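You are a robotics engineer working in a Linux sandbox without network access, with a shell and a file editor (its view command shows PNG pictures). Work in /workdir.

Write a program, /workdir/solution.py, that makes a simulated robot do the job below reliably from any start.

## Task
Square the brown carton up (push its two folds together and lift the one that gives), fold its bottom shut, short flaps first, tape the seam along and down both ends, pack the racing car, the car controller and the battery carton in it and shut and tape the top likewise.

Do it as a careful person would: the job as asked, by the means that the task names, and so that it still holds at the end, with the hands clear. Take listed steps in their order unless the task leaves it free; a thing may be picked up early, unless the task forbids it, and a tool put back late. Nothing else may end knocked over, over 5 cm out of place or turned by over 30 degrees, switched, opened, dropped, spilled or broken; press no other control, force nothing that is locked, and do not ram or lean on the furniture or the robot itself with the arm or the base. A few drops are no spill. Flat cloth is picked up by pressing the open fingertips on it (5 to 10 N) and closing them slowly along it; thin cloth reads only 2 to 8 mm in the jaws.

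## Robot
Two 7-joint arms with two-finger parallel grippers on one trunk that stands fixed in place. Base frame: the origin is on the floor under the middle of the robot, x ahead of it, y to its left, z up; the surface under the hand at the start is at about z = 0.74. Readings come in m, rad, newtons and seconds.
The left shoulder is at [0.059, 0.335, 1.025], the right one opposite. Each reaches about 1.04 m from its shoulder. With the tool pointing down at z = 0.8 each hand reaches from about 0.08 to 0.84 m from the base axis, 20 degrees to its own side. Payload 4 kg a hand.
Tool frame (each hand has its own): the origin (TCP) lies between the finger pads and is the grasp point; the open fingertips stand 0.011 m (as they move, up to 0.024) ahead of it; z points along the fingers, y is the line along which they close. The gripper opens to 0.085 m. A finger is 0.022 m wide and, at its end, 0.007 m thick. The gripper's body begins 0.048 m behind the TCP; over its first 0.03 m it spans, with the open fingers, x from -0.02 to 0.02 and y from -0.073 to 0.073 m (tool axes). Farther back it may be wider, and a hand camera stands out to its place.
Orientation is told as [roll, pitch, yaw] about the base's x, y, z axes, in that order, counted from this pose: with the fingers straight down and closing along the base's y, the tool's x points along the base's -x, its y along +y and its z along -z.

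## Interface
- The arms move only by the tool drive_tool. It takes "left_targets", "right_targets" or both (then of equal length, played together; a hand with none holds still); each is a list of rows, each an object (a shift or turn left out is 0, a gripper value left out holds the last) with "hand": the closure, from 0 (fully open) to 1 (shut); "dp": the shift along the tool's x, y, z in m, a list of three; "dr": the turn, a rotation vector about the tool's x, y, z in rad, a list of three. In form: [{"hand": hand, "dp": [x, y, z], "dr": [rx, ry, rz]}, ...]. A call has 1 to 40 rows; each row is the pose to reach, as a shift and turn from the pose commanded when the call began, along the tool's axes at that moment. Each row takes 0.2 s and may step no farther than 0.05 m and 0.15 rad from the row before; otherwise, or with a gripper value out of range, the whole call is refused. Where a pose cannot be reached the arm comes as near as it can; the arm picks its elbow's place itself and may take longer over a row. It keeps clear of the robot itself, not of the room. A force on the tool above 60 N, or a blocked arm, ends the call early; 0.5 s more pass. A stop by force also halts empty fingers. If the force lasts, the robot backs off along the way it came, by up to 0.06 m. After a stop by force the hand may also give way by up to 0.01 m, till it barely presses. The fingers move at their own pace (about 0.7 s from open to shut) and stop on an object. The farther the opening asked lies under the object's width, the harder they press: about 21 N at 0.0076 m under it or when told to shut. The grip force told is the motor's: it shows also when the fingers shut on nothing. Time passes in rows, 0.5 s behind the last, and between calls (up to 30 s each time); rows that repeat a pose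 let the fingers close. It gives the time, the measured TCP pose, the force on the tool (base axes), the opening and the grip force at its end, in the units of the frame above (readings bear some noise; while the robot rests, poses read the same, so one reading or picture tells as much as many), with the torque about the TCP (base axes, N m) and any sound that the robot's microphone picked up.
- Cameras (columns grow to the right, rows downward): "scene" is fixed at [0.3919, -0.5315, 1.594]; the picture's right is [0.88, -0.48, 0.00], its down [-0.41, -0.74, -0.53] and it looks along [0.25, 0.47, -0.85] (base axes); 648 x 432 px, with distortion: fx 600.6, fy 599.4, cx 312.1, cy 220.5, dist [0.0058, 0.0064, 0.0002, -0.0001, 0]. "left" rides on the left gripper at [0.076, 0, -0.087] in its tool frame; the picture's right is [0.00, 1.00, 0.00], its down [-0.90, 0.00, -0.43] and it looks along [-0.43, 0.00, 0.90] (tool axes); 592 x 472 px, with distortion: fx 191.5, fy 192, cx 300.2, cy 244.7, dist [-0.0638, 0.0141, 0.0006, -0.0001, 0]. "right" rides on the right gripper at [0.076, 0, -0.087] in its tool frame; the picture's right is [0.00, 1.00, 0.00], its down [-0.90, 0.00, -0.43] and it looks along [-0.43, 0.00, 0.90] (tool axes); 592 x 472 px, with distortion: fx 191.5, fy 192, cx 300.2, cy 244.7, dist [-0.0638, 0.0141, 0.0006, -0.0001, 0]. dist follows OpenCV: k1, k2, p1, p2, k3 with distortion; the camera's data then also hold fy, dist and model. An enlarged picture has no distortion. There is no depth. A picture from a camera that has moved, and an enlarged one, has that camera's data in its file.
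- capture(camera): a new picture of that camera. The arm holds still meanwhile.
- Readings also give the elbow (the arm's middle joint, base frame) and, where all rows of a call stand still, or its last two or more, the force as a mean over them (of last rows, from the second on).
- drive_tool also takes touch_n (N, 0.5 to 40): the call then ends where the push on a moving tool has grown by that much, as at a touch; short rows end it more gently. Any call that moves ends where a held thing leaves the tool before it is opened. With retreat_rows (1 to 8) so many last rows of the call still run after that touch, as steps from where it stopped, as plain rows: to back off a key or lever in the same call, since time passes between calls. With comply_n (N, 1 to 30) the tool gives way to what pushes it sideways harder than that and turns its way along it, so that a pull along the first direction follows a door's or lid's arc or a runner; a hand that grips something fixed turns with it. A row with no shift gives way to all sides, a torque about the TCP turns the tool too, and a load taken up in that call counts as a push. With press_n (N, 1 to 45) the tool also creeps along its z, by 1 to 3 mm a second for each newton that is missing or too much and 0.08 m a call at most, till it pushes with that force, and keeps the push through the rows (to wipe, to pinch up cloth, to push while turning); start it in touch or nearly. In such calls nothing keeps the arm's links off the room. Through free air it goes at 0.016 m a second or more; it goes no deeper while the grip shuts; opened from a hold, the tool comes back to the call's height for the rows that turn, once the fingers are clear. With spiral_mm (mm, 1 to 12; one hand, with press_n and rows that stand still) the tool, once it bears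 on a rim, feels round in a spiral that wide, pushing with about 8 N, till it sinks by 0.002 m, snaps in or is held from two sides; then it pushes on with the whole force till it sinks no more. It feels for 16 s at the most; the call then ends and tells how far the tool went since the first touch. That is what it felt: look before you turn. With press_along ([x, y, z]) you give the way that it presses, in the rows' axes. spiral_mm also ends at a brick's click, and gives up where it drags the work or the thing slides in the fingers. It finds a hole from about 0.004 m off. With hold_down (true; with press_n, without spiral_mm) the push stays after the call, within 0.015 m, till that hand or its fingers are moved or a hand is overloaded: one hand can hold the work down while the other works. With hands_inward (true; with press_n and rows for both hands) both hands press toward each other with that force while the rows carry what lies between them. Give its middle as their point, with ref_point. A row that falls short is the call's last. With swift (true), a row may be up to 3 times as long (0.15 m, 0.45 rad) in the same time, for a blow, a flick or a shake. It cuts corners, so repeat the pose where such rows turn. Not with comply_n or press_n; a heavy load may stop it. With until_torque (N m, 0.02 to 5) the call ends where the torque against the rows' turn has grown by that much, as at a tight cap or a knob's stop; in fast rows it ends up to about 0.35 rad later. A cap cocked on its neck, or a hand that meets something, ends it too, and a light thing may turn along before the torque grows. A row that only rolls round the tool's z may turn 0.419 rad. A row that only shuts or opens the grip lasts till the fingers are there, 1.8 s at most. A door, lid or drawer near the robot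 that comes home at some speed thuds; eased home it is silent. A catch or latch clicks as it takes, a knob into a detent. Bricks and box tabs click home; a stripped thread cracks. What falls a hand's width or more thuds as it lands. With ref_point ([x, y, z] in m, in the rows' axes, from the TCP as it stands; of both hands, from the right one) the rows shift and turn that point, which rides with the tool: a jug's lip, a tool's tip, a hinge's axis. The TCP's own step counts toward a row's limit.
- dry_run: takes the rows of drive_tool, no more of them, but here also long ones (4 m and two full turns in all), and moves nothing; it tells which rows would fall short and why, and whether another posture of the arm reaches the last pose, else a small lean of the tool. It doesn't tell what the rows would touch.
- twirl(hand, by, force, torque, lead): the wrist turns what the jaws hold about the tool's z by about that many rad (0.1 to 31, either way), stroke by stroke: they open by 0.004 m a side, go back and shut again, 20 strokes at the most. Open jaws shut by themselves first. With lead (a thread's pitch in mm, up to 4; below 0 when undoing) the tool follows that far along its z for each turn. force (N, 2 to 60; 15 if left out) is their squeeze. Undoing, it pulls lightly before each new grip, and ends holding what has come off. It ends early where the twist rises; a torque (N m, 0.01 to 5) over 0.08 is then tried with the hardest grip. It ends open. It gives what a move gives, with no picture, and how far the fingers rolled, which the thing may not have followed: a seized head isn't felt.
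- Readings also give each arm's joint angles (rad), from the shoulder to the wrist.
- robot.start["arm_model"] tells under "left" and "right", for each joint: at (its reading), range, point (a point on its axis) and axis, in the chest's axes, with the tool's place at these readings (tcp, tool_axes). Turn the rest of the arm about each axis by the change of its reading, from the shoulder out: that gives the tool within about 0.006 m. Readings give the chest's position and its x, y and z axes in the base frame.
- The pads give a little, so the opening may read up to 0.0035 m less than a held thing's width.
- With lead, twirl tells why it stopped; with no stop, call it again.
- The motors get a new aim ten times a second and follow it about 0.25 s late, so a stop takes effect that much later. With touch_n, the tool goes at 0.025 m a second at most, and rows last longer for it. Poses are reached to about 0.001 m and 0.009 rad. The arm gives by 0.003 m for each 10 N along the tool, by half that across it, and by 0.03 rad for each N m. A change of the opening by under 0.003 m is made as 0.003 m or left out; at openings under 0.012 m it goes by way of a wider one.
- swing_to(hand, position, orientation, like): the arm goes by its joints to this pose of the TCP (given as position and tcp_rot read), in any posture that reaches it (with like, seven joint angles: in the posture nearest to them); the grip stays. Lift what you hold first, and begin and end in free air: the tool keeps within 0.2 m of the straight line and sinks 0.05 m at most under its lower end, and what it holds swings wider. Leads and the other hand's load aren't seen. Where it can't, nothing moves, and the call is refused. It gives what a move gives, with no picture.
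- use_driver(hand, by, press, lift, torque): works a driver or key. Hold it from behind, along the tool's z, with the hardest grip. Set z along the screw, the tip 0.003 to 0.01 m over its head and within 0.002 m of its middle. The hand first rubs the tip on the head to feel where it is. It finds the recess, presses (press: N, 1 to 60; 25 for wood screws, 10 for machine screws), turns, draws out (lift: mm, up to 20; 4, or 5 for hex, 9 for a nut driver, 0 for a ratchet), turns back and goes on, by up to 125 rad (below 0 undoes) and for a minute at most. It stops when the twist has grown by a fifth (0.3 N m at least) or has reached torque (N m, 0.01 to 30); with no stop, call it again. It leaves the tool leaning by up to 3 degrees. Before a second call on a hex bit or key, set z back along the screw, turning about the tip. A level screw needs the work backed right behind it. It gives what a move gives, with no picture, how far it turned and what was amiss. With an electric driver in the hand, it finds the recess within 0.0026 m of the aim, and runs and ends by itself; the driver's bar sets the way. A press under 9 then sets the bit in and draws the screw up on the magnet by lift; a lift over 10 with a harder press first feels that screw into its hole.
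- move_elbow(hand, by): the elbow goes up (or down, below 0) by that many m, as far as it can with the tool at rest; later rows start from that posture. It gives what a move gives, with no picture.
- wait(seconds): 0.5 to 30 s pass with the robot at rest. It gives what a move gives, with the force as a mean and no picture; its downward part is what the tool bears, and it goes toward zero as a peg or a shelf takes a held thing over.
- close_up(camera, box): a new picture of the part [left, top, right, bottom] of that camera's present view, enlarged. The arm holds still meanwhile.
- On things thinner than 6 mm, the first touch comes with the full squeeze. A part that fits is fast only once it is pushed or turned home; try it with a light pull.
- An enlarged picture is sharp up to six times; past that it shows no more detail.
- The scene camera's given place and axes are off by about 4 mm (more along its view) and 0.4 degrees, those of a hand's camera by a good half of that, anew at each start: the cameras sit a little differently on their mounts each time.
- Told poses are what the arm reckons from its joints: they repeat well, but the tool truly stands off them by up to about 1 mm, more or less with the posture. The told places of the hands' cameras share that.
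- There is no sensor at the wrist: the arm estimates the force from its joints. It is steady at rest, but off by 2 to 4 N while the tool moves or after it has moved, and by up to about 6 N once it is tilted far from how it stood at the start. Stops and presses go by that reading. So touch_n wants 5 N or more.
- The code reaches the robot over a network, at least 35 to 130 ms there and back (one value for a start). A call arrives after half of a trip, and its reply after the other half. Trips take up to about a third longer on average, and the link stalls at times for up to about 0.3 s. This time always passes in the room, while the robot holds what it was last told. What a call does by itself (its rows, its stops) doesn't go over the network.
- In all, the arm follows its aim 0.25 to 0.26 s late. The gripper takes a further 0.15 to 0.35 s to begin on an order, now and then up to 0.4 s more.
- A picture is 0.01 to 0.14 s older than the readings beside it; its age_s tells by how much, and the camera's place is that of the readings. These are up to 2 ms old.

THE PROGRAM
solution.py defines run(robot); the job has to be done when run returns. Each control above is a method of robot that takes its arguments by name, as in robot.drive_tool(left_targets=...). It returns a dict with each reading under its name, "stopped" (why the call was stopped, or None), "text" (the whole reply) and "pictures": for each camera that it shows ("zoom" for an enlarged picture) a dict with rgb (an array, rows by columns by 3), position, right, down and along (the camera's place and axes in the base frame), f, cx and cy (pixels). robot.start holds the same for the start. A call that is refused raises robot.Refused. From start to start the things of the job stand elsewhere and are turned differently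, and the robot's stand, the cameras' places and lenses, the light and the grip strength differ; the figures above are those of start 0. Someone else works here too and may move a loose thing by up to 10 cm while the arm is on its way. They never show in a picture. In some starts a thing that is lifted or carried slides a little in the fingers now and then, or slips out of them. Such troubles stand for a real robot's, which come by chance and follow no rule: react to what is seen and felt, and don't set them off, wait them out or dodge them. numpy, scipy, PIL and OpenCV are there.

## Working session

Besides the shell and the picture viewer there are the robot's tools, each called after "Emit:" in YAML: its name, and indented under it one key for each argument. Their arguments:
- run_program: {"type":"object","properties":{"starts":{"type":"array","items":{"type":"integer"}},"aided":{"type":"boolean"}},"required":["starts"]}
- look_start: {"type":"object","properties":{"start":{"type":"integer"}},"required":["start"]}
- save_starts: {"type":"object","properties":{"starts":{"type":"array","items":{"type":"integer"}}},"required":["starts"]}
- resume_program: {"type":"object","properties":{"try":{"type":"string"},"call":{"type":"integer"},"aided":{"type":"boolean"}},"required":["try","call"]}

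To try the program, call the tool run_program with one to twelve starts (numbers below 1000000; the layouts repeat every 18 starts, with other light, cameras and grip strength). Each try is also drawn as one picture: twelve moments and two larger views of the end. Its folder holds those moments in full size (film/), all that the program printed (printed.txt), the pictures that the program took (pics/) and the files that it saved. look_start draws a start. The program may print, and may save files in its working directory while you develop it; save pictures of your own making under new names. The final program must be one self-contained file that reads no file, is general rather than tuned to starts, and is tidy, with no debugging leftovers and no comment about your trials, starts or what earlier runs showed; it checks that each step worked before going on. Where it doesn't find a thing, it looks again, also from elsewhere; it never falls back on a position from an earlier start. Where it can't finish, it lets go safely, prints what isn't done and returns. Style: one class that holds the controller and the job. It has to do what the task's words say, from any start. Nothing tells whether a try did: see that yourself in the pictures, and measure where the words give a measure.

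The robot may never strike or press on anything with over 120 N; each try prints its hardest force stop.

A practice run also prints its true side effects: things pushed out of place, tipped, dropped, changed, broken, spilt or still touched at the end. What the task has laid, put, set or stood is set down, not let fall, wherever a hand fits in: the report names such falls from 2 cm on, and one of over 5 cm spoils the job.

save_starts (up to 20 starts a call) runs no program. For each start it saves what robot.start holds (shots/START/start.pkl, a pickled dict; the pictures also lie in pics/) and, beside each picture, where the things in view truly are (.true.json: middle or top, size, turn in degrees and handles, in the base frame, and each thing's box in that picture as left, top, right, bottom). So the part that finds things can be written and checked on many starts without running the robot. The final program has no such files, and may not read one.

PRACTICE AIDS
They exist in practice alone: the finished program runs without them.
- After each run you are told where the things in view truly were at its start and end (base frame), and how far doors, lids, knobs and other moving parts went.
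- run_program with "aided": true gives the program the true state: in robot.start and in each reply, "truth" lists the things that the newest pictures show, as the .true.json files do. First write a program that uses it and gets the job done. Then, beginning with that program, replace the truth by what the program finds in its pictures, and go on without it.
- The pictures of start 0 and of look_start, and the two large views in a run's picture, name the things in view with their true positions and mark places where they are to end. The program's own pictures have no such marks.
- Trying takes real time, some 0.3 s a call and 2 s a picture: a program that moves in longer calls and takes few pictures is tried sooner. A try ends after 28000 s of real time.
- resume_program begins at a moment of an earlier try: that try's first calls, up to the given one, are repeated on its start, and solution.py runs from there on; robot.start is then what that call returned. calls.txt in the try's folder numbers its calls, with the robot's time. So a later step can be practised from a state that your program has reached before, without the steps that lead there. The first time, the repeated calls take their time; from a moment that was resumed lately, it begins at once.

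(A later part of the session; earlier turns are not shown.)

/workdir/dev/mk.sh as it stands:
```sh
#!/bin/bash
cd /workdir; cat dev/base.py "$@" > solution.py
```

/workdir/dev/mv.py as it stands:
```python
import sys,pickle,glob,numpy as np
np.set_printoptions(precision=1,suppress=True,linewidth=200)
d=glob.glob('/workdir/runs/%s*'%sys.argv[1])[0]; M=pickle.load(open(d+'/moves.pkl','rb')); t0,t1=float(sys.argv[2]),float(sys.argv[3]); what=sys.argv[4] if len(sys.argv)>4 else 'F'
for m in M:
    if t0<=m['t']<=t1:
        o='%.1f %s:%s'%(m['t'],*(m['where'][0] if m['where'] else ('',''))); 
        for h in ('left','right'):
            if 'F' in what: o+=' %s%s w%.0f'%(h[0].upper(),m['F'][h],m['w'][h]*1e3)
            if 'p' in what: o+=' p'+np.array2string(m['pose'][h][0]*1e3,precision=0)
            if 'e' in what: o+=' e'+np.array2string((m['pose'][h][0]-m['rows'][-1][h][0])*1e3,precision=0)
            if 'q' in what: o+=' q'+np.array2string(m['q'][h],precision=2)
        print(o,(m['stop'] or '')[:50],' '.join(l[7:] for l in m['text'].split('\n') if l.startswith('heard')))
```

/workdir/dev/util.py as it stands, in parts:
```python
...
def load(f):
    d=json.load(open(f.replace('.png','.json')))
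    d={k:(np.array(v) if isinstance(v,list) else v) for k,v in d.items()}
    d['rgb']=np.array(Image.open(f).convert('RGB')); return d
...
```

```bash
cd /workdir; grep -h "TROUBLE" runs/059_start{2,7,4}/dev.txt | sed 's/a move ended early.*rad)//' | cut -c1-150 | head -8; python3 dev/mv.py 059_start7 405 432 pq | sed 's/\] p\[.*//' | cut -c1-120; python3 -c "
import pickle;s=pickle.load(open('/workdir/shots/0/start.pkl','rb'));print(s['arm_model']['left']['range'],s['arm_model']['right']['range'])"; grep -h "tape #\|inhand\|snap\|cut" runs/059_start{6,13}/dev.txt | cut -c1-130
```

```text
t62 TROUBLE a move ended early: the racing car slipped out of the fingers [('clear_goods', 1186), ('park', 1146)]
t448 TROUBLE  [('fill', 1256), ('pack', 1172)]
t478 TROUBLE  [('fill', 1256), ('pack', 1167), ('take', 749), ('find', 704), ('look', 695)]
t424 TROUBLE  [('fill', 1256), ('pack', 1172)]
t460 TROUBLE  [('fill', 1256), ('pack', 1167), ('take', 762), ('lower', 323)]
t482 TROUBLE  [('fill', 1256), ('pack', 1167), ('take', 762), ('lower', 323)]
t505 TROUBLE  [('fill', 1256), ('pack', 1167), ('take', 762), ('lower', 323)]
t527 TROUBLE  [('fill', 1256), ('pack', 1167), ('take', 762), ('lower', 323)]
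406.0 take:753 p[394. 488. 966.] q[ 2.05 -0.29  2.4   1.88  0.22  1.06 -2.88
407.4 take:754 p[393. 488. 832.] q[ 2.24 -0.52  2.62  2.08  0.43  0.64 -3.05
410.7 take:762 p[394. 489. 766.] q[ 2.4  -0.65  2.82  2.12  0.47  0.43 -3.08
412.6 take:763 p[394. 489. 767.] q[ 2.4  -0.65  2.82  2.13  0.47  0.43 -3.08
413.5 pack:1169 p[393. 489. 836.] q[ 2.31 -0.49  2.71  2.08  0.34  0.64 -2.96
421.7 pack:1170 p[367.  71. 838.] q[ 3.01 -1.01  1.76  1.98  1.1   1.21 -0.48
423.1 pack:1171 p[367.  72. 973.] q[ 2.92 -0.83  1.54  1.78  0.83  1.45 -0.3 
424.0 pack:1172 p[406.  30. 972.] q[ 3.06 -0.88  1.64  1.6   0.88  1.5  -0.24
426.4 let_go:1267 p[408.  31. 934.] q[ 3.06 -0.99  1.59  1.68  1.    1.49 -0.33
427.6 let_go:1271 p[408.  31. 934.] q[ 3.06 -0.99  1.59  1.67  1.    1.49 -0.33
428.8 let_go:1272 p[408.  31. 964.] q[ 3.06 -0.95  1.56  1.62  0.95  1.54 -0.3 
430.1 let_go:1273 p[ 408.   32. 1061.] q[ 3.06 -0.77  1.59  1.4   0.78  1.67 -0.13
432.0 let_go:1274 p[ 400.  221. 1079.] q[ 2.35 -0.59  1.39  1.66  0.58  1.59 -0.45
[[-3.05433, 3.05433], [-2.19911, 2.19911], [-3.05433, 3.05433], [0.03491, 2.53073], [-3.05433, 3.05433], [-2.04204, 2.04204], [-3.05433, 3.05433]] [[-3.05433, 3.05433], [-2.19911, 2.19911], [-3.05433, 3.05433], [0.03491, 2.53073], [-3.05433, 3.05433], [-2.04204, 2.04204], [-3.05433, 3.05433]]
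t267 inhand #21 [ 2.2 -2.6  0.2] mis 0.5 err [-1.6  0.3 -2.4] true beta 0.1
t276 inhand #22 [ 3.2 -5.  -1.3] mis 0.6 err [-2.3  0.2 -1.2] true beta -0.2
t279 inhand #23 [ 1.5 -1.4  0.6] mis 0.4 err [-1.7 -0.2 -2.9] true beta -0.6
t300 inhand #24 [ 2.2 -5.2 -2.6] mis 0.5 err [-1.6  0.6 -0.8] true beta -1.6
t308    cut50 L [ 0.8  1.1 15.4] R [-0.8 -2.6 -3.3] w 50.4 22.4 snap
t316 inhand #25 [ 2.3 -2.2 -1.9] mis 0.4 err [-1.8 -0.9 -2.7] true beta -2.1
t337 tape #27 -1 False [-16. -11.  -5.   8.  25.  43.  64.  54.  49.]
t338 tape #28 -1 False [-10.  -4.   6.  20.  38.  46.  47.  43.  44.]
t359 inhand #32 [ 1.9 -2.9 -0.2] mis 0.5 err [-2.2 -0.5 -2.6] true beta -0.0
t368 inhand #33 [ 2.  -5.6 -1.7] mis 0.6 err [-1.   0.1 -0.7] true beta -0.6
t370 inhand #34 [ 1.3 -1.3  0.4] mis 0.4 err [-1.7 -0.1 -2.6] true beta -0.5
t394 inhand #35 [ 1.4 -4.8 -1.3] mis 0.5 err [-1.2  0.8 -1.6] true beta 0.1
t401    cut50 L [-0.7 -0.2 14.9] R [ 0.7 -4.  -1.5] w 51.2 22.7 snap
t409 inhand #36 [ 2.1 -2.  -0.9] mis 0.4 err [-1.8 -0.5 -3.1] true beta -1.2
t433 tape #38 -1 False [-16. -10.  -5.   8.  25.  43.  63.  58.  52.]
t435 tape #39 -1 False [-6.  0.  9. 23. 38. 48. 50. 43. 43.]
t457 inhand #43 [ 1.1 -2.9  0.5] mis 0.5 err [-1.4 -0.8 -2.6] true beta 0.4
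t467 inhand #44 [ 0.7 -5.2 -1.8] mis 0.5 err [-0.5  0.2 -1.3] true beta -0.7
t470 inhand #45 [ 0.8 -2.2  0.4] mis 0.3 err [-0.6  0.4 -3.1] true beta -0.3
t492 inhand #46 [ 0.9 -6.  -2.3] mis 0.5 err [-0.5  0.  -0.9] true beta -0.9
t500    cut50 L [ 0.5  1.3 14.6] R [ 1.5 -3.5 -0.9] w 50.9 22.7 snap
t509 inhand #47 [ 1.1 -2.4 -1.3] mis 0.3 err [-0.7 -0.1 -3.7] true beta -1.9
t532 tape #49 -1 False [-14.  -8.  -4.   8.  25.  42.  62.  50.  47.]
t534 tape #50 -1 False [-6.  1. 11. 24. 38. 48. 51. 41. 43.]
t555 inhand #54 [ 0.3 -3.5  0.3] mis 0.4 err [-0.9 -0.1 -2.7] true beta 0.4
t564 inhand #55 [ 2.6 -3.6  1.1] mis 0.4 err [ 0.9  0.  -2.4] true beta 1.3
t567 inhand #56 [ 1.7 -2.1  2.2] mis 0.4 err [ 0.7  0.1 -3.3] true beta 1.3
t589 inhand #57 [ 2.7 -5.8 -0. ] mis 0.5 err [ 0.9  0.7 -1.1] true beta 1.7
t596    cut50 L [-1.5  0.5 13.9] R [ 1.8 -3.1 -2.9] w 50.9 22.4 snap
t301 inhand #26 [ 2.3 -2.1 -0.7] mis 0.5 err [-3.5  0.2 -2.8] true beta 0.2
t311 inhand #27 [ 3.1 -1.3 -0.1] mis 0.4 err [-2.7 -0.9 -3.1] true beta 0.5
t313 inhand #28 [2.5 1.3 1.7] mis 0.4 err [-2.8  0.1 -5.5] true beta 0.9
t335 inhand #29 [ 3.2 -0.4  3.5] mis 0.5 err [-2.8  1.4 -4.1] true beta 3.6
t342    cut50 L [ 2.7 -1.  12.9] R [-2.   3.8  7.4] w 50.5 32.8 rip
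t344    cut53 L [-0.2  1.1 12.3] R [-1.6  2.9  9.9] w 51.6 33.6 rip
t345    cut56 L [ 0.3  1.  12.6] R [-1.9  2.8 11. ] w 50.8 34.5 
t346    cut59 L [ 0.6  0.8 12.4] R [-2.9  4.2 11.4] w 50.8 34.8 
t352    off L [ 0.3 -0.8  1.3] R [-0.4  3.2 -4.3] w 59.7 22.0 snap
t355 inhand #30 [5.9 2.2 1.3] mis 0.5 err [-2.5 -0.5 -5.4] true beta 0.6
t378 tape #32 -1 False [15. 24. 37. 51. 58. 57.  4.  3.  5.]
t379 tape #33 -1 False [32. 39. 49. 58. 60. 55.  3.  3.  4.]
t401 inhand #37 [ 1.5 -1.7 -0.5] mis 0.6 err [-3.5  0.3 -3.2] true beta -0.1
t410 inhand #38 [ 2.7 -0.1  0.2] mis 0.4 err [-1.8  0.3 -3.5] true beta 0.5
t412 inhand #39 [2.2 1.9 1.6] mis 0.4 err [-2.1 -0.6 -4.9] true beta 0.4
t436 inhand #40 [-0.2  1.   2.1] mis 0.5 err [-1.9  0.7 -4.6] true beta 1.1
t443    cut50 L [-0.8 -0.6 14.9] R [-0.6  3.8 -3.1] w 51.3 22.9 snap
t453 inhand #41 [2.4 1.9 3.5] mis 0.5 err [-1.2 -0.6 -4.8] true beta 2.1
t476 tape #43 -1 False [14. 24. 36. 50. 58. 56. 29. 26. 27.]
t478 tape #44 -1 True [31. 39. 48. 58. 60. 55. 31. 30. 29.]
t481 tape #45 1 True [68. 64. 57. 47. 39. 29. 75. 71. 66.]
```

```bash
cd /workdir && cat > dev/posture.py <<'EOF'
import sys,pickle,glob,numpy as np
np.set_printoptions(precision=2,suppress=True,linewidth=200)
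for d in sorted(glob.glob('/workdir/runs/%s*'%sys.argv[1])):
    M=pickle.load(open(d+'/moves.pkl','rb')); print(d)
    for h in ('left','right'):
        was=False; n=0
        for m in M:
            q=m['q'][h]; bad=q[1]<0.05 or abs(q[0])>1.5
            if bad!=was and n<int(sys.argv[2]): n+=1; print('  ',h,'%.0f'%m['t'],m['where'][0],'BAD' if bad else 'ok',q[:4],m['pose'][h][0])
            was=bad
EOF
python3 dev/posture.py 059_start7 12; python3 dev/posture.py 059_start4 8; grep -A14 "pinch" runs/059_start3/dev.txt | cut -c1-170 | head -24; python3 dev/mv.py 059_start3 215 262 F | cut -c1-110
```

```text
/workdir/runs/059_start7
   left 400 ('find', 701) BAD [ 0.98 -0.41  1.22  2.05] [0.28 0.49 1.01]
   right 215 ('fold_flaps', 958) BAD [-0.01 -0.25 -0.38  2.03] [ 0.34 -0.19  1.07]
   right 222 ('fold_flaps', 960) ok [ 0.08  0.19 -0.45  2.11] [ 0.43 -0.16  0.94]
   right 225 ('fold_flaps', 962) BAD [ 0.   -0.05 -0.46  1.86] [ 0.41 -0.16  1.08]
   right 228 ('fold_flaps', 963) ok [-0.35  0.86 -0.32  0.96] [ 0.59 -0.25  1.01]
/workdir/runs/059_start4
   left 432 ('find', 701) BAD [ 0.93 -0.36  1.24  2.04] [0.28 0.49 1.01]
   left 437 ('take', 753) ok [0.55 0.81 1.75 1.89] [0.39 0.49 0.97]
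   left 480 ('find', 701) BAD [ 0.95 -0.35  0.94  2.13] [0.28 0.4  1.01]
   left 482 ('take', 753) ok [0.9  0.23 1.35 2.04] [0.36 0.4  0.97]
   left 518 ('find', 701) BAD [ 1.15 -0.32  0.8   2.14] [0.28 0.31 1.01]
   left 522 ('take', 753) ok [0.86 0.18 1.12 2.04] [0.37 0.31 0.97]
   left 536 ('let_go', 1273) BAD [ 0.94 -0.02  1.07  1.77] [0.37 0.31 1.08]
   left 540 ('let_go', 1274) ok [1.04 0.13 0.84 1.65] [0.4  0.22 1.08]
   right 244 ('fold_flaps', 958) BAD [-0.02 -0.26 -0.39  2.03] [ 0.34 -0.19  1.07]
   right 252 ('fold_flaps', 960) ok [ 0.07  0.19 -0.47  2.11] [ 0.43 -0.15  0.94]
   right 254 ('fold_flaps', 962) BAD [-0.01 -0.06 -0.47  1.86] [ 0.41 -0.16  1.08]
   right 258 ('fold_flaps', 963) ok [-0.36  0.85 -0.34  0.98] [ 0.59 -0.26  1.01]
   right 593 ('fold_flaps', 958) BAD [-0.48 -0.19 -0.82  2.24] [ 0.34 -0.19  0.99]
   right 601 ('fold_flaps', 960) ok [ 0.31  0.36 -0.21  2.24] [ 0.43 -0.15  0.86]
   right 604 ('fold_flaps', 962) BAD [ 0.08  0.04 -0.43  2.07] [ 0.41 -0.16  1.  ]
   right 607 ('fold_flaps', 963) ok [-0.43  0.98 -0.52  1.07] [ 0.59 -0.25  0.93]
t199    pinch L [-0.3 -1.7  1.1] R [-0.5  0.4 -0.5] w 3.5 0.0 
t212 see #18 standing 0.499 -0.140 19 True err [ 0.5 -0.5  0.1] sc 1.49 [11. 12. 12. 12.] 0.6 wall 90 z 0.876 
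t237    r71 L [ 0.  -0.2  2.8] R [ 2.2 -3.5 12.3] w 85.1 0.0 
t240    r90 L [1.4 0.  0.1] R [ 2.6 -0.8  0.9] w 85.1 0.0 
t250    held L [ 0.2 -1.1  3.4] R [ 2.1 -0.9 -0.6] w 50.6 0.0 
t258 see #19 bottom up 0.573 -0.050 6 False err [123.4  64.8 -48.9] sc 0.76 [1. 5. 6. 8.] 0.7 wall 88 z 0.876 bb=10 bt=5 lb=64 rb=96
t259 see #20 bottom up 0.571 -0.051 6 False err [122.3  64.7 -48.9] sc 0.77 [2. 5. 6. 7.] 1.3 wall 88 z 0.876 bb=10 bt=5 lb=64 rb=96
t265 see #21 bottom up 0.552 -0.010 34 False err [102.5 105.3 -20.5] sc 0.77 [2. 3. 5. 7.] 1.3 wall 88 z 0.876 bb=10 bt=5 lb=64 rb=96
t271 see #22 bottom up 0.399 -0.192 27 False err [-51.4 -77.6 -27.7] sc 0.97 [4. 6. 8. 9.] -1.5 wall 88 z 0.876 bb=10 bt=5 lb=64 rb=96
t276 see #23 bottom up 0.546 0.001 39 False err [ 95.9 115.4 -15.5] sc 0.79 [0. 2. 5. 9.] 1.4 wall 88 z 0.876 bb=10 bt=5 lb=64 rb=96
t276 TROUBLE the carton is not to be seen bottom up [('fold', 1226)]
t281   STOP [('let_go', 1273)] left hand out of reach, approached as far as the arm can: row 2 (row 2: the arm would meet the other arm; short by 0.011 m and 0.0 rad)
t285 STEP fold
t289 see #25 standing 0.564 -0.099 7 False err [113.8  21.5 -47.5] sc 0.77 [1. 5. 5. 6.] 0.5 wall 88 z 0.876 bb=10 bt=5 lb=64 rb=96
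t290 see #26 standing 0.569 -0.097 0 False err [119.2  23.  -54.6] sc 0.77 [0. 5. 5. 8.] 1.6 wall 88 z 0.876 bb=10 bt=5 lb=64 rb=96
--
t310    pinch L [ 0.8 -0.4  0.9] R [-0.3 -0.5 -0.6] w 3.5 0.0 
t321 see #29 standing 0.482 -0.136 17 True err [-32.7  -2.6  -2.5] sc 0.97 [ 4. 10. 10. 11.] -3.3 wall 88 z 0.876 bb=10 bt=4 lb=64 rb=88
t330    pinch L [ 0.9 -0.4 -0.2] R [ 0.2  0.2 -0.3] w 3.5 0.0 
t340 see #30 standing 0.489 -0.136 16 False err [-37.2  -6.   -3.1] sc 0.95 [ 4.  4.  7. 10.] -1.6 wall 88 z 0.876 bb=10 bt=4 lb=64 rb=88
t341 see #31 standing 0.486 -0.130 19 False err [-40.    0.4  -0. ] sc 0.97 [ 2.  5.  9. 11.] -1.0 wall 88 z 0.876 bb=10 bt=4 lb=64 rb=88
t347 see #32 standing 0.621 -0.072 -5 False err [ 94.6  58.1 -23.9] sc 0.97 [5. 6. 6. 8.] 2.1 wall 88 z 0.876 bb=10 lb=64 rb=88
t353 see #33 standing 0.499 -0.127 17 False err [-27.8   3.4  -2.1] sc 1.03 [ 1.  3. 11. 11.] -2.5 wall 88 z 0.876 bb=10 bt=4 lb=64 rb=88
t359 see #34 standing 0.502 -0.128 17 False err [-24.7   2.4  -1.9] sc 1.00 [ 2.  9. 11. 11.] -5.6 wall 88 z 0.876 bb=10 lb=64 rb=88
219.3 fold_flaps:958 L[-0.6 -1.3 -0.9] w85 R[ 0.8 -1.6 -0.5] w0  
222.3 fold_flaps:959 L[ 1.6 -0.6 -1.1] w85 R[0.5 0.1 1.2] w0  
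227.0 fold_flaps:960 L[ 7.7  5.  12.6] w86 R[-5.  -6.8 -6.4] w0  
227.7 fold_flaps:961 L[ 7.8  4.7 13.4] w86 R[-5.  -6.6 -7.7] w0  
229.3 fold_flaps:962 L[ 1.  -0.8  3.6] w86 R[ 1.1  0.3 -0.1] w0  
233.1 fold_flaps:963 L[ 0.4 -0.6  3.4] w85 R[ 2.2 -0.4  0.4] w0  
237.0 fold_flaps:964 L[ 0.  -0.2  2.8] w85 R[ 2.2 -3.5 12.3] w0  
238.5 fold_flaps:966 L[1.4 0.  0.2] w85 R[ 1.8 -0.6  0.1] w0  
240.2 fold_flaps:967 L[1.4 0.  0.1] w85 R[ 2.6 -0.8  0.9] w0  
243.4 fold_flaps:969 L[ 0.2 -1.3 -1.4] w51 R[1.9 0.6 1.1] w0  
244.3 fold_flaps:970 L[0.1 0.  0.4] w51 R[2.  0.2 0.2] w0  
249.1 fold_flaps:971 L[ 1.6  3.1 38.9] w52 R[ 2.9 -2.1 -0.4] w0  
250.4 hold_flaps:928 L[ 0.2 -1.1  3.4] w51 R[ 2.1 -0.9 -0.6] w0  
252.5 fold_flaps:974 L[-0.1 -1.7  2.7] w51 R[ 1.5  0.6 -0.9] w0  
258.1 look_for_carton:716 L[-0.3 -1.6  2.9] w51 R[-0.9 -0.6 -0.7] w0  
259.0 look_for_carton:716 L[-0.3 -1.3  2.8] w51 R[-0.2 -1.  -1. ] w0  
```

```bash
cd /workdir && for d in runs/058_* runs/059_*; do grep -B1 -A3 " r71 " $d/dev.txt | awk -v d=${d:5} '/see/{printf "%s  ", $0} /r71/{printf "| %s ", $0} /r90/{} /--/{print ""} END{print ""}' | sed 's/ see #[0-9]*//g; s/ sc [^w]*wall/ wall/g; s/True err \[[^]]*\]//g; s/ w 8[0-9.]* 0.0//; s/ z 0.[0-9]*//g; s/  */ /g' | cut -c1-190; done; grep -n "t=21[0-9]\|21[0-9]\.[0-9]" runs/059_start3/calls.txt | head -5
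```

```text
t216 standing 0.500 -0.140 19 wall 90 | t240 r71 L [0.7 2.7 2.5] R [ 4.9 -1. 13. ] t263 bottom up 0.497 -0.143 21 wall 88 
t267 standing 0.499 -0.142 18 wall 88 | t291 r71 L [2.2 0.2 1.2] R [1.3 0.3 8.3] t314 bottom up 0.491 -0.146 19 wall 90 

t253 standing 0.498 -0.139 19 wall 90 | t276 r71 L [1.2 0.5 2.7] R [ 2.1 -3.7 12.8] t298 bottom up 0.495 -0.131 22 wall 88 
t240 standing 0.501 -0.142 18 wall 89 | t265 r71 L [ 3. -0.2 2.7] R [ 1.3 -0.1 8.5] t287 bottom up 0.492 -0.146 19 wall 91 ft=2 
t244 standing 0.498 -0.141 19 wall 89 | t268 r71 L [-1.1 -1.7 6.6] R [ 1.8 -1.7 11.6] t290 bottom up 0.498 -0.137 22 wall 88 bt=2 ft=2 
t572 open 0.503 -0.138 19 wall 88 | t596 r71 L [-0.9 1.2 5.5] R [ 3.2 -1.5 8.1] t619 shut 0.495 -0.142 20 wall 88 
t212 standing 0.499 -0.140 19 wall 90 | t237 r71 L [ 0. -0.2 2.8] R [ 2.2 -3.5 12.3] t258 bottom up 0.573 -0.050 6 False err [123.4 64.8 -48.9] wall 88 bb=10 bt=5 lb=64 rb=96 
t237 standing 0.499 -0.140 18 wall 89 | t262 r71 L [2.4 2.3 2.1] R [ 1.4 -2.4 8.8] t284 bottom up 0.495 -0.143 19 wall 90 
t585 open 0.500 -0.138 19 wall 90 | t611 r71 L [ 2.2 3.7 -0.5] R [ 2.8 -2.9 8.2] 
t209 standing 0.498 -0.137 20 wall 89 | t235 r71 L [0.5 2.4 4.8] R [ 1. -3.1 8.8] t255 bottom up 0.494 -0.135 21 wall 88 
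t208 standing 0.499 -0.140 19 wall 89 | t232 r71 L [-0.2 1.3 6.2] R [ 1.6 -0.8 10.7] 
96:96 211.8 s drive_tool
97:97 211.9 s capture
98:98 219.3 s drive_tool
```

```bash
cd /workdir && cat src/x1.py src/set8.txt; sed -n 92,99p runs/059_start3/calls.txt; python3 dev/mv.py 059_start3 219 240 pe | cut -c1-150; python3 dev/mv.py 058_start3 260 280 Fpe | cut -c1-170
```

```text
def roller(s,seam,tag):
    s.picture('right'); g=s.T.get('red tape gun'); top,S,L=seam
    if g is None: s.picture('scene'); g=s.T.get('red tape gun')
    c=np.array(g['centre']); h=np.array(g['handles'][0]); 
    try: box='%.4f %.4f %.1f'%s.true_carton('x',s.place)
    except KeyError: box='?'
    f=lambda p:np.array([(p-top)@S+END,(p-top)@L,(p-top)[2]])*1e3
    p,R=s.pose('right'); o,G=s.gun_in_hand
    print('  ',tag,'c',f(c),'h',f(h),'c_exp',f(p+R@o),'roller_exp',f(p+R@(o+G@GUN_ROLLER)),box)
    F=s.force('right'); print('       F',np.array([F@S,F@L,F[2]+4.4]),'w%.1f'%(s.opening('right')*1e3),' '.join(x[7:] for x in s.sounds[getattr(s,'ns',0):])); s.ns=len(s.sounds)
    return g
def run(robot):
    s=Dev(robot); s.place=(0.4679,-0.1722,25.5); s.gun_home=(0.538,-0.478,-14.0)
    turn=(np.diag([1.0,-1.0,-1.0])@spin(Y,GUN_SLANT)).T; s.gun_in_hand=(-turn@GUN_GRIP,turn)
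    seam=s.frame(s.place,ON_FLAPS+(DEEP+BOARD)/2); gun=partial(s.gun_at,seam); wall=-END-ROLLER_RADIUS
    try:
        print(roller(s,seam,'start'))
        s.go(right=gun(-END,0.016,26),step=0.005); roller(s,seam,'up')
        s.go(right=gun(wall-0.012,0.014,22),step=0.005); roller(s,seam,'out')
        s.go(right=gun(wall-0.012,-0.008,20),step=0.005); roller(s,seam,'round')
        s.go(right=gun(wall+0.005,-0.008,20),step=0.004); roller(s,seam,'in')
        for k in (0.02,0.032,0.044,0.056):
            s.go(right=gun(wall+0.007,-k,20),step=0.005); roller(s,seam,'down')
        for a in (44,50,54,58):
            s.go(right=gun(wall+0.003,-0.056,a)); roller(s,seam,'cut%d'%a)
            if 'snap' in ' '.join(s.sounds): break
        s.go(right=gun(wall-0.025,-0.05,a),step=0.01); s.picture('scene')
    finally: pickle.dump(s.moves,open('moves.pkl','wb'))
goods={'racing car':(0.375,0.31,0),'car controller':(0.375,0.40,180),'battery carton':(0.375,0.49,180)},gun_seen=(0.533,-0.475,-12),carton_seen=(0.47,-0.2,88)
92 203.7 s drive_tool
93 205.0 s drive_tool
94 206.0 s drive_tool
95 208.3 s drive_tool
96 211.8 s drive_tool
97 211.9 s capture
98 219.3 s drive_tool
99 222.3 s drive_tool
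219.3 fold_flaps:958 p[ 592.  -89. 1044.] e[ 1. -1.  0.] p[ 341. -194. 1071.] e[-1.  1.  0.]  
222.3 fold_flaps:959 p[ 586.  -90. 1004.] e[ 0. -0.  0.] p[ 346. -193. 1010.] e[-0.  1. -0.]  
227.0 fold_flaps:960 p[ 507. -130.  948.] e[ 8.  2. 12.] p[ 431. -155.  944.] e[-4. -2. -5.]  
227.7 fold_flaps:961 p[ 506. -130.  946.] e[ 7.  2. 13.] p[ 431. -156.  943.] e[-4. -2. -6.]  
229.3 fold_flaps:962 p[ 500. -133.  937.] e[ 1. -1.  4.] p[ 407. -162. 1079.] e[ 0.  1. -0.]  
233.1 fold_flaps:963 p[ 500. -133.  937.] e[ 0. -1.  4.] p[ 591. -253. 1014.] e[-1.  1. -0.]  
237.0 fold_flaps:964 p[ 498. -132.  936.] e[-1. -1.  3.] p[ 562. -169.  976.] e[ 0. -0.  8.]  
238.5 fold_flaps:966 p[ 499. -132. 1064.] e[-0. -1.  1.] p[ 562. -169.  968.] e[-1.  0.  0.]  
262.5 fold_flaps:956 L[ 2.1 -1.2 -0.5] w85 p[ 586.  -89. 1003.] e[ 0.  0. -0.] R[ 1.4 -0.1  0.9] w0 p[ 345. -191. 1010.] e[0. 0. 0.]  
267.3 fold_flaps:957 L[11.3  4.5 11.9] w85 p[ 506. -128.  947.] e[ 7.  2. 11.] R[-7.7 -4.6 -5. ] w0 p[ 430. -155.  945.] e[-4. -3. -4.]  
268.0 fold_flaps:958 L[11.   4.9 14.8] w86 p[ 506. -128.  945.] e[ 7.  3. 12.] R[-7.8 -3.9 -7.6] w0 p[ 430. -155.  944.] e[-4. -3. -5.]  
269.6 fold_flaps:959 L[2.5 0.4 3.2] w85 p[ 498. -132.  937.] e[-1. -1.  3.] R[ 0.  -1.   1.5] w0 p[ 406. -162. 1079.] e[-0. -0.  0.]  
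272.6 fold_flaps:960 L[2.3 0.  3.1] w85 p[ 498. -132.  937.] e[-1. -1.  3.] R[ 1.4 -0.1  0.5] w0 p[ 590. -253. 1014.] e[ 0. -0.  0.]  
276.5 fold_flaps:961 L[1.2 0.5 2.7] w85 p[ 498. -132.  936.] e[-1. -1.  3.] R[ 2.1 -3.7 12.8] w0 p[ 562. -168.  975.] e[ 1. -0.  7.]  
278.6 fold_flaps:963 L[ 0.6 -1.1 -1. ] w85 p[ 498. -131. 1063.] e[ 0. -0. -1.] R[ 2.3 -2.8  9.5] w0 p[ 563. -169.  974.] e[ 2. -1.  6.]  
```

```bash
cd /workdir; ls; wc -l src/*.py; cat src/mk.sh; cat src/a_head.py
```

```text
__pycache__
dev
pics
runs
shots
solution.py
src
src_054
start0
tmp
  166 src/a_head.py
  210 src/b_arms.py
  295 src/c_look.py
   97 src/c_sight.py
  206 src/d_carton.py
   70 src/dev.py
  120 src/e_tape.py
   82 src/f_goods.py
   46 src/fake.py
  129 src/g_job.py
   28 src/x1.py
 1449 total
#!/bin/bash
# mk.sh FIRST LAST 'SET dict'  -> dev build
cd /workdir; cat src/[a-g]_*.py src/dev.py > solution.py; echo "FIRST,LAST,SET=${1:-0},${2:-99},${3:-dict()}" >> solution.py
"""Make up a carton, pack it and tape it shut with a two-armed robot.

Lengths are in metres and angles in degrees. A pose is (position, axes). The carton's own
axes are s (along the seam, away from the robot), l (to the left of that) and z (up).
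"""
import math
import re
from functools import partial
from itertools import permutations, product

import cv2
import numpy as np
from scipy.optimize import least_squares
from scipy.spatial.transform import Rotation

X, Y, Z = np.eye(3)
HANDS = ("left", "right")
TABLE = 0.74

# Gripper and arm
JAWS = 0.0853                   # full opening
FINGER = (0.011, 0.007)         # half width and thickness of a fingertip
WRIST = 0.3095                  # from the TCP back to the wrist
REACH = 0.70                    # from shoulder to wrist, with some to spare
CAMERA = np.array([0.076, 0.0, -0.087])

# Carton, from crease to crease
LONG, SHORT, DEEP, FLAP, BOARD = 0.24, 0.17, 0.101, 0.085, 0.0035
END = (LONG + BOARD) / 2                        # from its middle to the outside of an end wall
ON_FLAPS = TABLE + FLAP + DEEP / 2 + 0.0005     # height of the walls' middle, standing on open flaps
ON_BOTTOM = TABLE + DEEP / 2 + 0.002            # ... and on the taped bottom

# Its shapes on the way: the height of its top edges, and their length and width
SHAPES = {
    "flat": (TABLE + 0.009, (LONG + SHORT + 0.003, DEEP + 2 * FLAP)),
    "lying": (TABLE + SHORT + BOARD, (LONG + BOARD, DEEP + 2 * FLAP)),
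    "standing": (ON_FLAPS + DEEP / 2 + FLAP - 0.002, (LONG + BOARD, SHORT + BOARD)),
    "bottom up": (ON_FLAPS + (DEEP + BOARD) / 2, (LONG + BOARD, SHORT + BOARD)),
    "open": (ON_BOTTOM + DEEP / 2 + FLAP - 0.002, (LONG + BOARD, SHORT + BOARD)),
    "shut": (ON_BOTTOM + (DEEP + BOARD) / 2, (LONG + BOARD, SHORT + BOARD)),
}

# Where both arms can do the work: x, y and the heading of the carton's length
FLAT_PLACE = (0.47, -0.20, 90.0)
WORK_PLACE = (0.50, -0.14, 19.0)
PARKING = [(0.375, 0.49), (0.375, 0.40), (0.375, 0.31)]
GUN_STAND = (0.63, -0.53, 10.0)

# The points of the table that each hand looks at when it searches
LOOKOUTS = {
    "left": [(0.76, 0.08), (0.52, 0.08), (0.38, 0.40), (0.30, 0.05), (0.62, 0.35), (0.55, -0.22)],
    "right": [(0.60, -0.52), (0.42, -0.50), (0.76, -0.50), (0.70, -0.25)],
}

# Goods: length, width and height, and their place (s, l) in the carton
GOODS = {
    "racing car": dict(size=(0.122, 0.055, 0.036), slot=(0.038, 0.004)),
    "car controller": dict(size=(0.104, 0.038, 0.032), slot=(-0.028, 0.010)),
    "battery carton": dict(size=(0.060, 0.032, 0.053), slot=(-0.082, 0.0)),
}

# Tape gun, lying on its side plate: x from handle to head, z up, origin in its middle
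GUN_GRIP = np.array([-0.040, -0.0175, -0.003])
GUN_HEEL = np.array([0.1415, -0.062, -0.029])
GUN_ROLLER = np.array([0.1415, -0.050, 0.0])
GUN_HUB = np.array([0.037, 0.0095, 0.024])
CIRCLE = [(math.cos(k / 10), math.sin(k / 10)) for k in range(63)]
HUB_BODY = GUN_HUB + [(0.0365 * a, 0.0365 * b, 0) for a, b in CIRCLE]
HANDLE_BODY = np.array([(x, 0.011 * a - 0.0175, 0.0165 * b) for a, b in CIRCLE[::4] for x in (-0.150, -0.024)])
GUN_HEIGHT, HANDLE_WIDTH = 0.029, 0.022
ROLLER_RADIUS = 0.012
GUN_SLANT = 16.0                # the pads hold more twist when they lie aslant on the handle


def sin(angle):
    return math.sin(math.radians(angle))


def cos(angle):
    return math.cos(math.radians(angle))


def wrap(angle, period=360.0):
    return (angle + period / 2) % period - period / 2


def unit(v):
    return np.asarray(v, float) / np.linalg.norm(v)


def heading(angle):
    return np.array([cos(angle), sin(angle), 0.0])


def bearing(v):
    return math.degrees(math.atan2(v[1], v[0]))


def spin(axis, angle):
    return Rotation.from_rotvec(np.asarray(axis, float) * math.radians(angle)).as_matrix()


def axes(z, x):
    """Tool axes with the fingers along z and the camera on the side of x."""
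    z = unit(z)
    x = unit(x - z * (x @ z))
    return np.column_stack([x, np.cross(z, x), z])


def leaning(toward, angle, camera):
    """Tool axes with the fingers down and the wrist leaning toward a level direction."""
    return axes(-cos(angle) * Z - sin(angle) * toward, camera)


def shifted(pose, by):
    return pose[0] + by, pose[1]


def good_body(size, boxy):
    """Corner points of a box, or of a rounded thing, with the given length, width and height."""
    corners = np.array(list(product((-0.5, 0.5), (-0.5, 0.5), (0, 1)))) * size
    return corners if boxy else np.vstack([corners * share for share in ((1, 0.6, 0.55), (0.85, 1, 0.6), (0.45, 0.6, 1))])


def gun_in_hand(slip):
    """The gun's origin and axes in the tool's frame, once its handle has slid and turned by slip."""
    turn = (np.diag([1.0, -1.0, -1.0]) @ spin(Y, GUN_SLANT + slip[2])).T
    return -turn @ (GUN_GRIP - [slip[0], 0, slip[1]]), turn


def tip_length(opening):
    """How far the fingertips stand ahead of the TCP."""
    return 0.0242 - 0.057 * (1 - math.sqrt(1 - ((opening / 2 - 0.0045) / 0.057) ** 2))


def fingertip(point, tool, push, opening=0.0, finger=0):
    """The pose in which a fingertip touches a point of a surface that it pushes along push.

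    With finger = +1 or -1 only the finger on that side of the tool's y axis counts.
    """
    side = np.clip(6 * push @ tool, -1, 1)
    if finger:
        across = finger * (opening + FINGER[1]) / 2 + side[1] * FINGER[1] / 2
    else:
        across = side[1] * (opening / 2 + FINGER[1])
    return point - tool @ np.array([side[0] * FINGER[0], across, tip_length(opening)]), tool


class Packer:
    """The controller of both arms and the job that they do."""

    def __init__(self, robot):
        self.robot = robot
        self.state = robot.start
        self.aim = {hand: self.pose(hand) for hand in HANDS}     # what the robot was last told
        self.goal = dict(self.aim)                               # what the job wants held
        self.sounds = []
        self.arms = {hand: self.arm_model(hand) for hand in HANDS}
        self.mounts = {hand: np.zeros(6) for hand in HANDS}      # each camera's shift and turn on its mount
        self.table_tints = {}
        self.loads = {}                                          # by hand: name and width of what it carries
        self.places = {}                                         # by name: where a thing was last seen or put
        self.parked = []
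        self.gun_home = None
        self.gun_seat = None                                     # how the gun looked in the hand when taken
        self.gun_slip = np.zeros(3)
```

```bash
cd /workdir; cat src/b_arms.py
```

```text
    # ------------------------------------------------------------------ readings and arm model

    def pose(self, hand):
        turn = Rotation.from_euler("xyz", self.state[hand + "_tcp_rot"]).as_matrix()
        return np.array(self.state[hand + "_position"]), turn @ np.diag([-1.0, 1.0, -1.0])

    def force(self, hand):
        return np.array(self.state[hand + "_wrist_force"])

    def opening(self, hand):
        return self.state[hand + "_grip_width"]

    def joints(self, hand):
        return np.array(self.state[hand + "_joint angles"])

    def arm_model(self, hand):
        model = self.state["arm_model"][hand]
        chest, turn = np.array(self.state["chest position"]), np.array(self.state["chest axes"]).T
        axis = np.array([turn @ unit(a) for a in model["axis"]])
        tool = Rotation.from_matrix(turn @ np.array(model["tool_axes"]).T).as_matrix()
        return dict(at=np.array(model["at"]), range=np.array(model["range"]), axis=axis, tool=tool,
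                    point=np.array(model["point"]) @ turn.T + chest, tcp=turn @ model["tcp"] + chest)

    def forward(self, hand, joints):
        """The tool's pose, and a point on each joint's axis with its direction."""
        arm = self.arms[hand]
        turns = Rotation.from_rotvec(arm["axis"] * (joints - arm["at"])[:, None]).as_matrix()
        turn, shift, points, directions = np.eye(3), np.zeros(3), [], []
        for point, axis, own in zip(arm["point"], arm["axis"], turns):
            points.append(turn @ point + shift)
            directions.append(turn @ axis)
            shift = shift + turn @ (point - own @ point)
            turn = turn @ own
        return turn @ arm["tcp"] + shift, turn @ arm["tool"], np.array(points), np.array(directions)

    def inverse(self, hand, pose, joints):
        """Joint angles near the given ones for a pose, and by how much they miss it."""
        low, high = (self.arms[hand]["range"] + [0.04, -0.04]).T
        for count in range(30):
            position, tool, points, directions = self.forward(hand, joints)
            pull = -0.3 * (count < 2) * np.eye(7)[2] * joints   # keeps the elbow up
            error = np.r_[pose[0] - position, 0.3 * Rotation.from_matrix(pose[1] @ tool.T).as_rotvec()]
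            miss = np.linalg.norm(error)
            if miss < 3e-4:
                break
            jacobian = np.vstack([np.cross(directions, position - points).T, 0.3 * directions.T])
            for _ in range(2):
                damped = jacobian @ jacobian.T + (1e-4 + 0.02 * miss ** 2) * np.eye(6)
                change = pull + jacobian.T @ np.linalg.solve(damped, error - jacobian @ pull)
                jacobian[:, ((joints <= low) & (change < 0)) | ((joints >= high) & (change > 0))] = 0
            joints = np.clip(joints + change * 0.5 / max(0.5, np.abs(change).max()), low, high)
        return joints, miss

    def shortfall(self, hand, poses, joints=None):
        """The worst miss along a row of poses, and the joint angles at its end."""
        joints, worst = self.joints(hand) if joints is None else joints, 0.0
        for pose in poses:
            joints, miss = self.inverse(hand, pose, joints)
            worst = max(worst, miss)
        return worst, joints

    def wrist_distance(self, hand, pose):
        return np.linalg.norm(pose[0] - WRIST * pose[1][:, 2] - self.arms[hand]["point"][1])

    def within_reach(self, hand, place, camera, least=0.0):
        """The pose place(tool axes) with the wrist leaning to its shoulder as far as reach asks."""
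        toward = unit((self.arms[hand]["point"][1] - place(axes(-Z, camera))[0]) * [1, 1, 0])
        for angle in np.arange(least, 46, 3):
            pose = place(leaning(toward, angle, camera))
            if self.wrist_distance(hand, pose) < REACH:
                break
        return pose

    # ------------------------------------------------------------------ moving

    @staticmethod
    def between(start, end, share):
        turn = Rotation.from_matrix(start[1].T @ end[1]).as_rotvec()
        return start[0] + share * (end[0] - start[0]), start[1] @ Rotation.from_rotvec(share * turn).as_matrix()

    @staticmethod
    def rows_needed(start, end, step, turn=0.135):
        angle = Rotation.from_matrix(start[1].T @ end[1]).magnitude()
        return max(1, math.ceil(np.linalg.norm(end[0] - start[0]) / step), math.ceil(angle / turn))

    def move(self, left=None, right=None, step=0.04, jaws=None, **options):
        """Drive through poses (one or a list for each hand) and return why it ended early, or None.

        jaws gives openings by hand. A hand without poses keeps its goal, and with it its push.
        The robot also reports a held thing gone when open fingers leave what they pressed on,
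        so a loss is judged by the opening.
        """
        paths = {hand: path if isinstance(path, list) else [self.goal[hand] if path is None else path]
                 for hand, path in zip(HANDS, (left, right))}
        ways = [{hand: path[min(i, len(path) - 1)] for hand, path in paths.items()}
                for i in range(max(map(len, paths.values())))]
        while ways:
            rows, last = [], self.aim
            for way in ways:
                count = max(self.rows_needed(last[hand], way[hand], step) for hand in HANDS)
                rows += [{hand: self.between(last[hand], way[hand], (k + 1) / count) for hand in HANDS}
                         for k in range(count)]
                last = way
            stop = self.drive(rows[:40], jaws or {}, options)
            done = 40
            for hand, (name, width) in list(self.loads.items()):
                if self.opening(hand) < 0.6 * width:
                    del self.loads[hand]
                    self.places[name] = (*self.pose(hand)[0][:2], 0)
                    stop = f"the {name} slipped out of the fingers"
            if stop:
                if "held thing" not in stop:
                    self.goal = dict(self.aim)
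                    return stop
                done = min(int(re.search(r"row (\d+)", stop).group(1)), len(rows) - 1)
            ways = rows[done:]
        self.goal = dict(self.aim)
        return None

    def drive(self, rows, jaws, options):
        targets = {}
        for hand in HANDS:
            position, tool = self.aim[hand]
            grip = {"hand": float(np.clip(1 - jaws[hand] / JAWS, 0, 1))} if hand in jaws else {}
            own = [dict(grip, dp=(tool.T @ (row[hand][0] - position)).round(6).tolist(),
                        dr=Rotation.from_matrix(tool.T @ row[hand][1]).as_rotvec().round(6).tolist())
                   for row in rows]
            if grip or any(any(row["dp"] + row["dr"]) for row in own):
                targets[hand + "_targets"] = own
        if not targets:
            return None
        self.state = self.robot.drive_tool(**targets, **options)
        lines = self.state["text"].split("\n")
        self.sounds += [line for line in lines if line.startswith("heard")]
        stop = self.state["stopped"] or next((line for line in lines if "out of reach" in line), None)
        self.aim = {hand: self.pose(hand) for hand in HANDS} if stop else rows[-1]
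        return stop

    def go(self, left=None, right=None, **options):
        """A move that has to get to its end."""
        stop = self.move(left, right, **options)
        if stop:
            raise RuntimeError("a move ended early: " + stop)

    def wait(self, seconds):
        self.state = self.robot.wait(seconds=seconds)

    def grip(self, hand, opening):
        self.go(jaws={hand: opening})

    def lift(self, hand, by, **options):
        self.go(**{hand: shifted(self.goal[hand], by * Z)}, **options)

    def lower(self, left=None, right=None, step=0.02):
        """Come down close beside something, and end at an unexpected touch."""
        self.go(left, right, step=step, touch_n=12)

    def squeeze(self, across, least):
        """Make sure that the carton pushes the hands apart."""
        self.note("squeeze")
        if (self.force("left") - self.force("right")) @ across < 2 * least:
            raise RuntimeError("the carton is not between the hands")

    @staticmethod
    def sweep(start, end, count=None, long_way=False):
        """Poses that swing the fingers the shortest way and roll about them the short or long way."""
        axis = np.cross(start[1][:, 2], end[1][:, 2])
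        swing = math.degrees(math.atan2(np.linalg.norm(axis), start[1][:, 2] @ end[1][:, 2]))
        axis = axis / max(np.linalg.norm(axis), 1e-9)
        roll = bearing(((spin(axis, swing) @ start[1]).T @ end[1])[:, 0])
        roll -= math.copysign(360, roll) * long_way
        count = count or 1 + int(max(np.linalg.norm(end[0] - start[0]) / 0.039, math.hypot(swing, roll) / 7.5))
        return [(start[0] + share * (end[0] - start[0]), spin(axis, swing * share) @ start[1] @ spin(Z, roll * share))
                for share in np.arange(1, count + 1) / count]

    def route(self, hand, end, start=None, joints=None):
        """Cost, roll direction and last joint angles of the better way to a pose."""
        start, choices = start or self.goal[hand], []
        for long_way in (False, True):
            count = len(self.sweep(start, end, None, long_way)) // 4 + 1
            miss, last = self.shortfall(hand, self.sweep(start, end, count, long_way), joints)
            choices.append((100 * max(miss - 0.001, 0) + max(abs(last[6]) - 2.7, 0) + 0.02 * long_way, long_way, last))
            if choices[0][0] < 0.02:
                break
        return min(choices, key=lambda choice: choice[0])

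    def travel(self, left=None, right=None, **options):
        """Go through free air, rolling each wrist the way that its joint allows."""
        ends = {hand: end for hand, end in zip(HANDS, (left, right)) if end is not None}
        long_way = {hand: self.route(hand, end)[1] for hand, end in ends.items()}
        count = max(len(self.sweep(self.goal[hand], end, None, long_way[hand])) for hand, end in ends.items())
        return self.move(**{hand: self.sweep(self.goal[hand], end, count, long_way[hand])
                            for hand, end in ends.items()}, **options)

    def reach(self, left=None, right=None, **options):
        """A travel that has to get to its end."""
        stop = self.travel(left, right, **options)
        if stop:
            raise RuntimeError("a move ended early: " + stop)

    def aside(self, hand):
        """The pose in which a hand waits clear of the work."""
        if hand == "left":
            return np.array([0.40, 0.22, 1.08]), axes(-Z, heading(330))
        return np.array([0.46, -0.48, 1.08]), axes(-Z, heading(0))

    def view(self, hand, point, distance, camera):
        """The pose from which a hand's camera sees a point straight along the fingers."""
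        return self.within_reach(hand, lambda tool: (point - tool @ (CAMERA + distance * Z), tool), camera)
```

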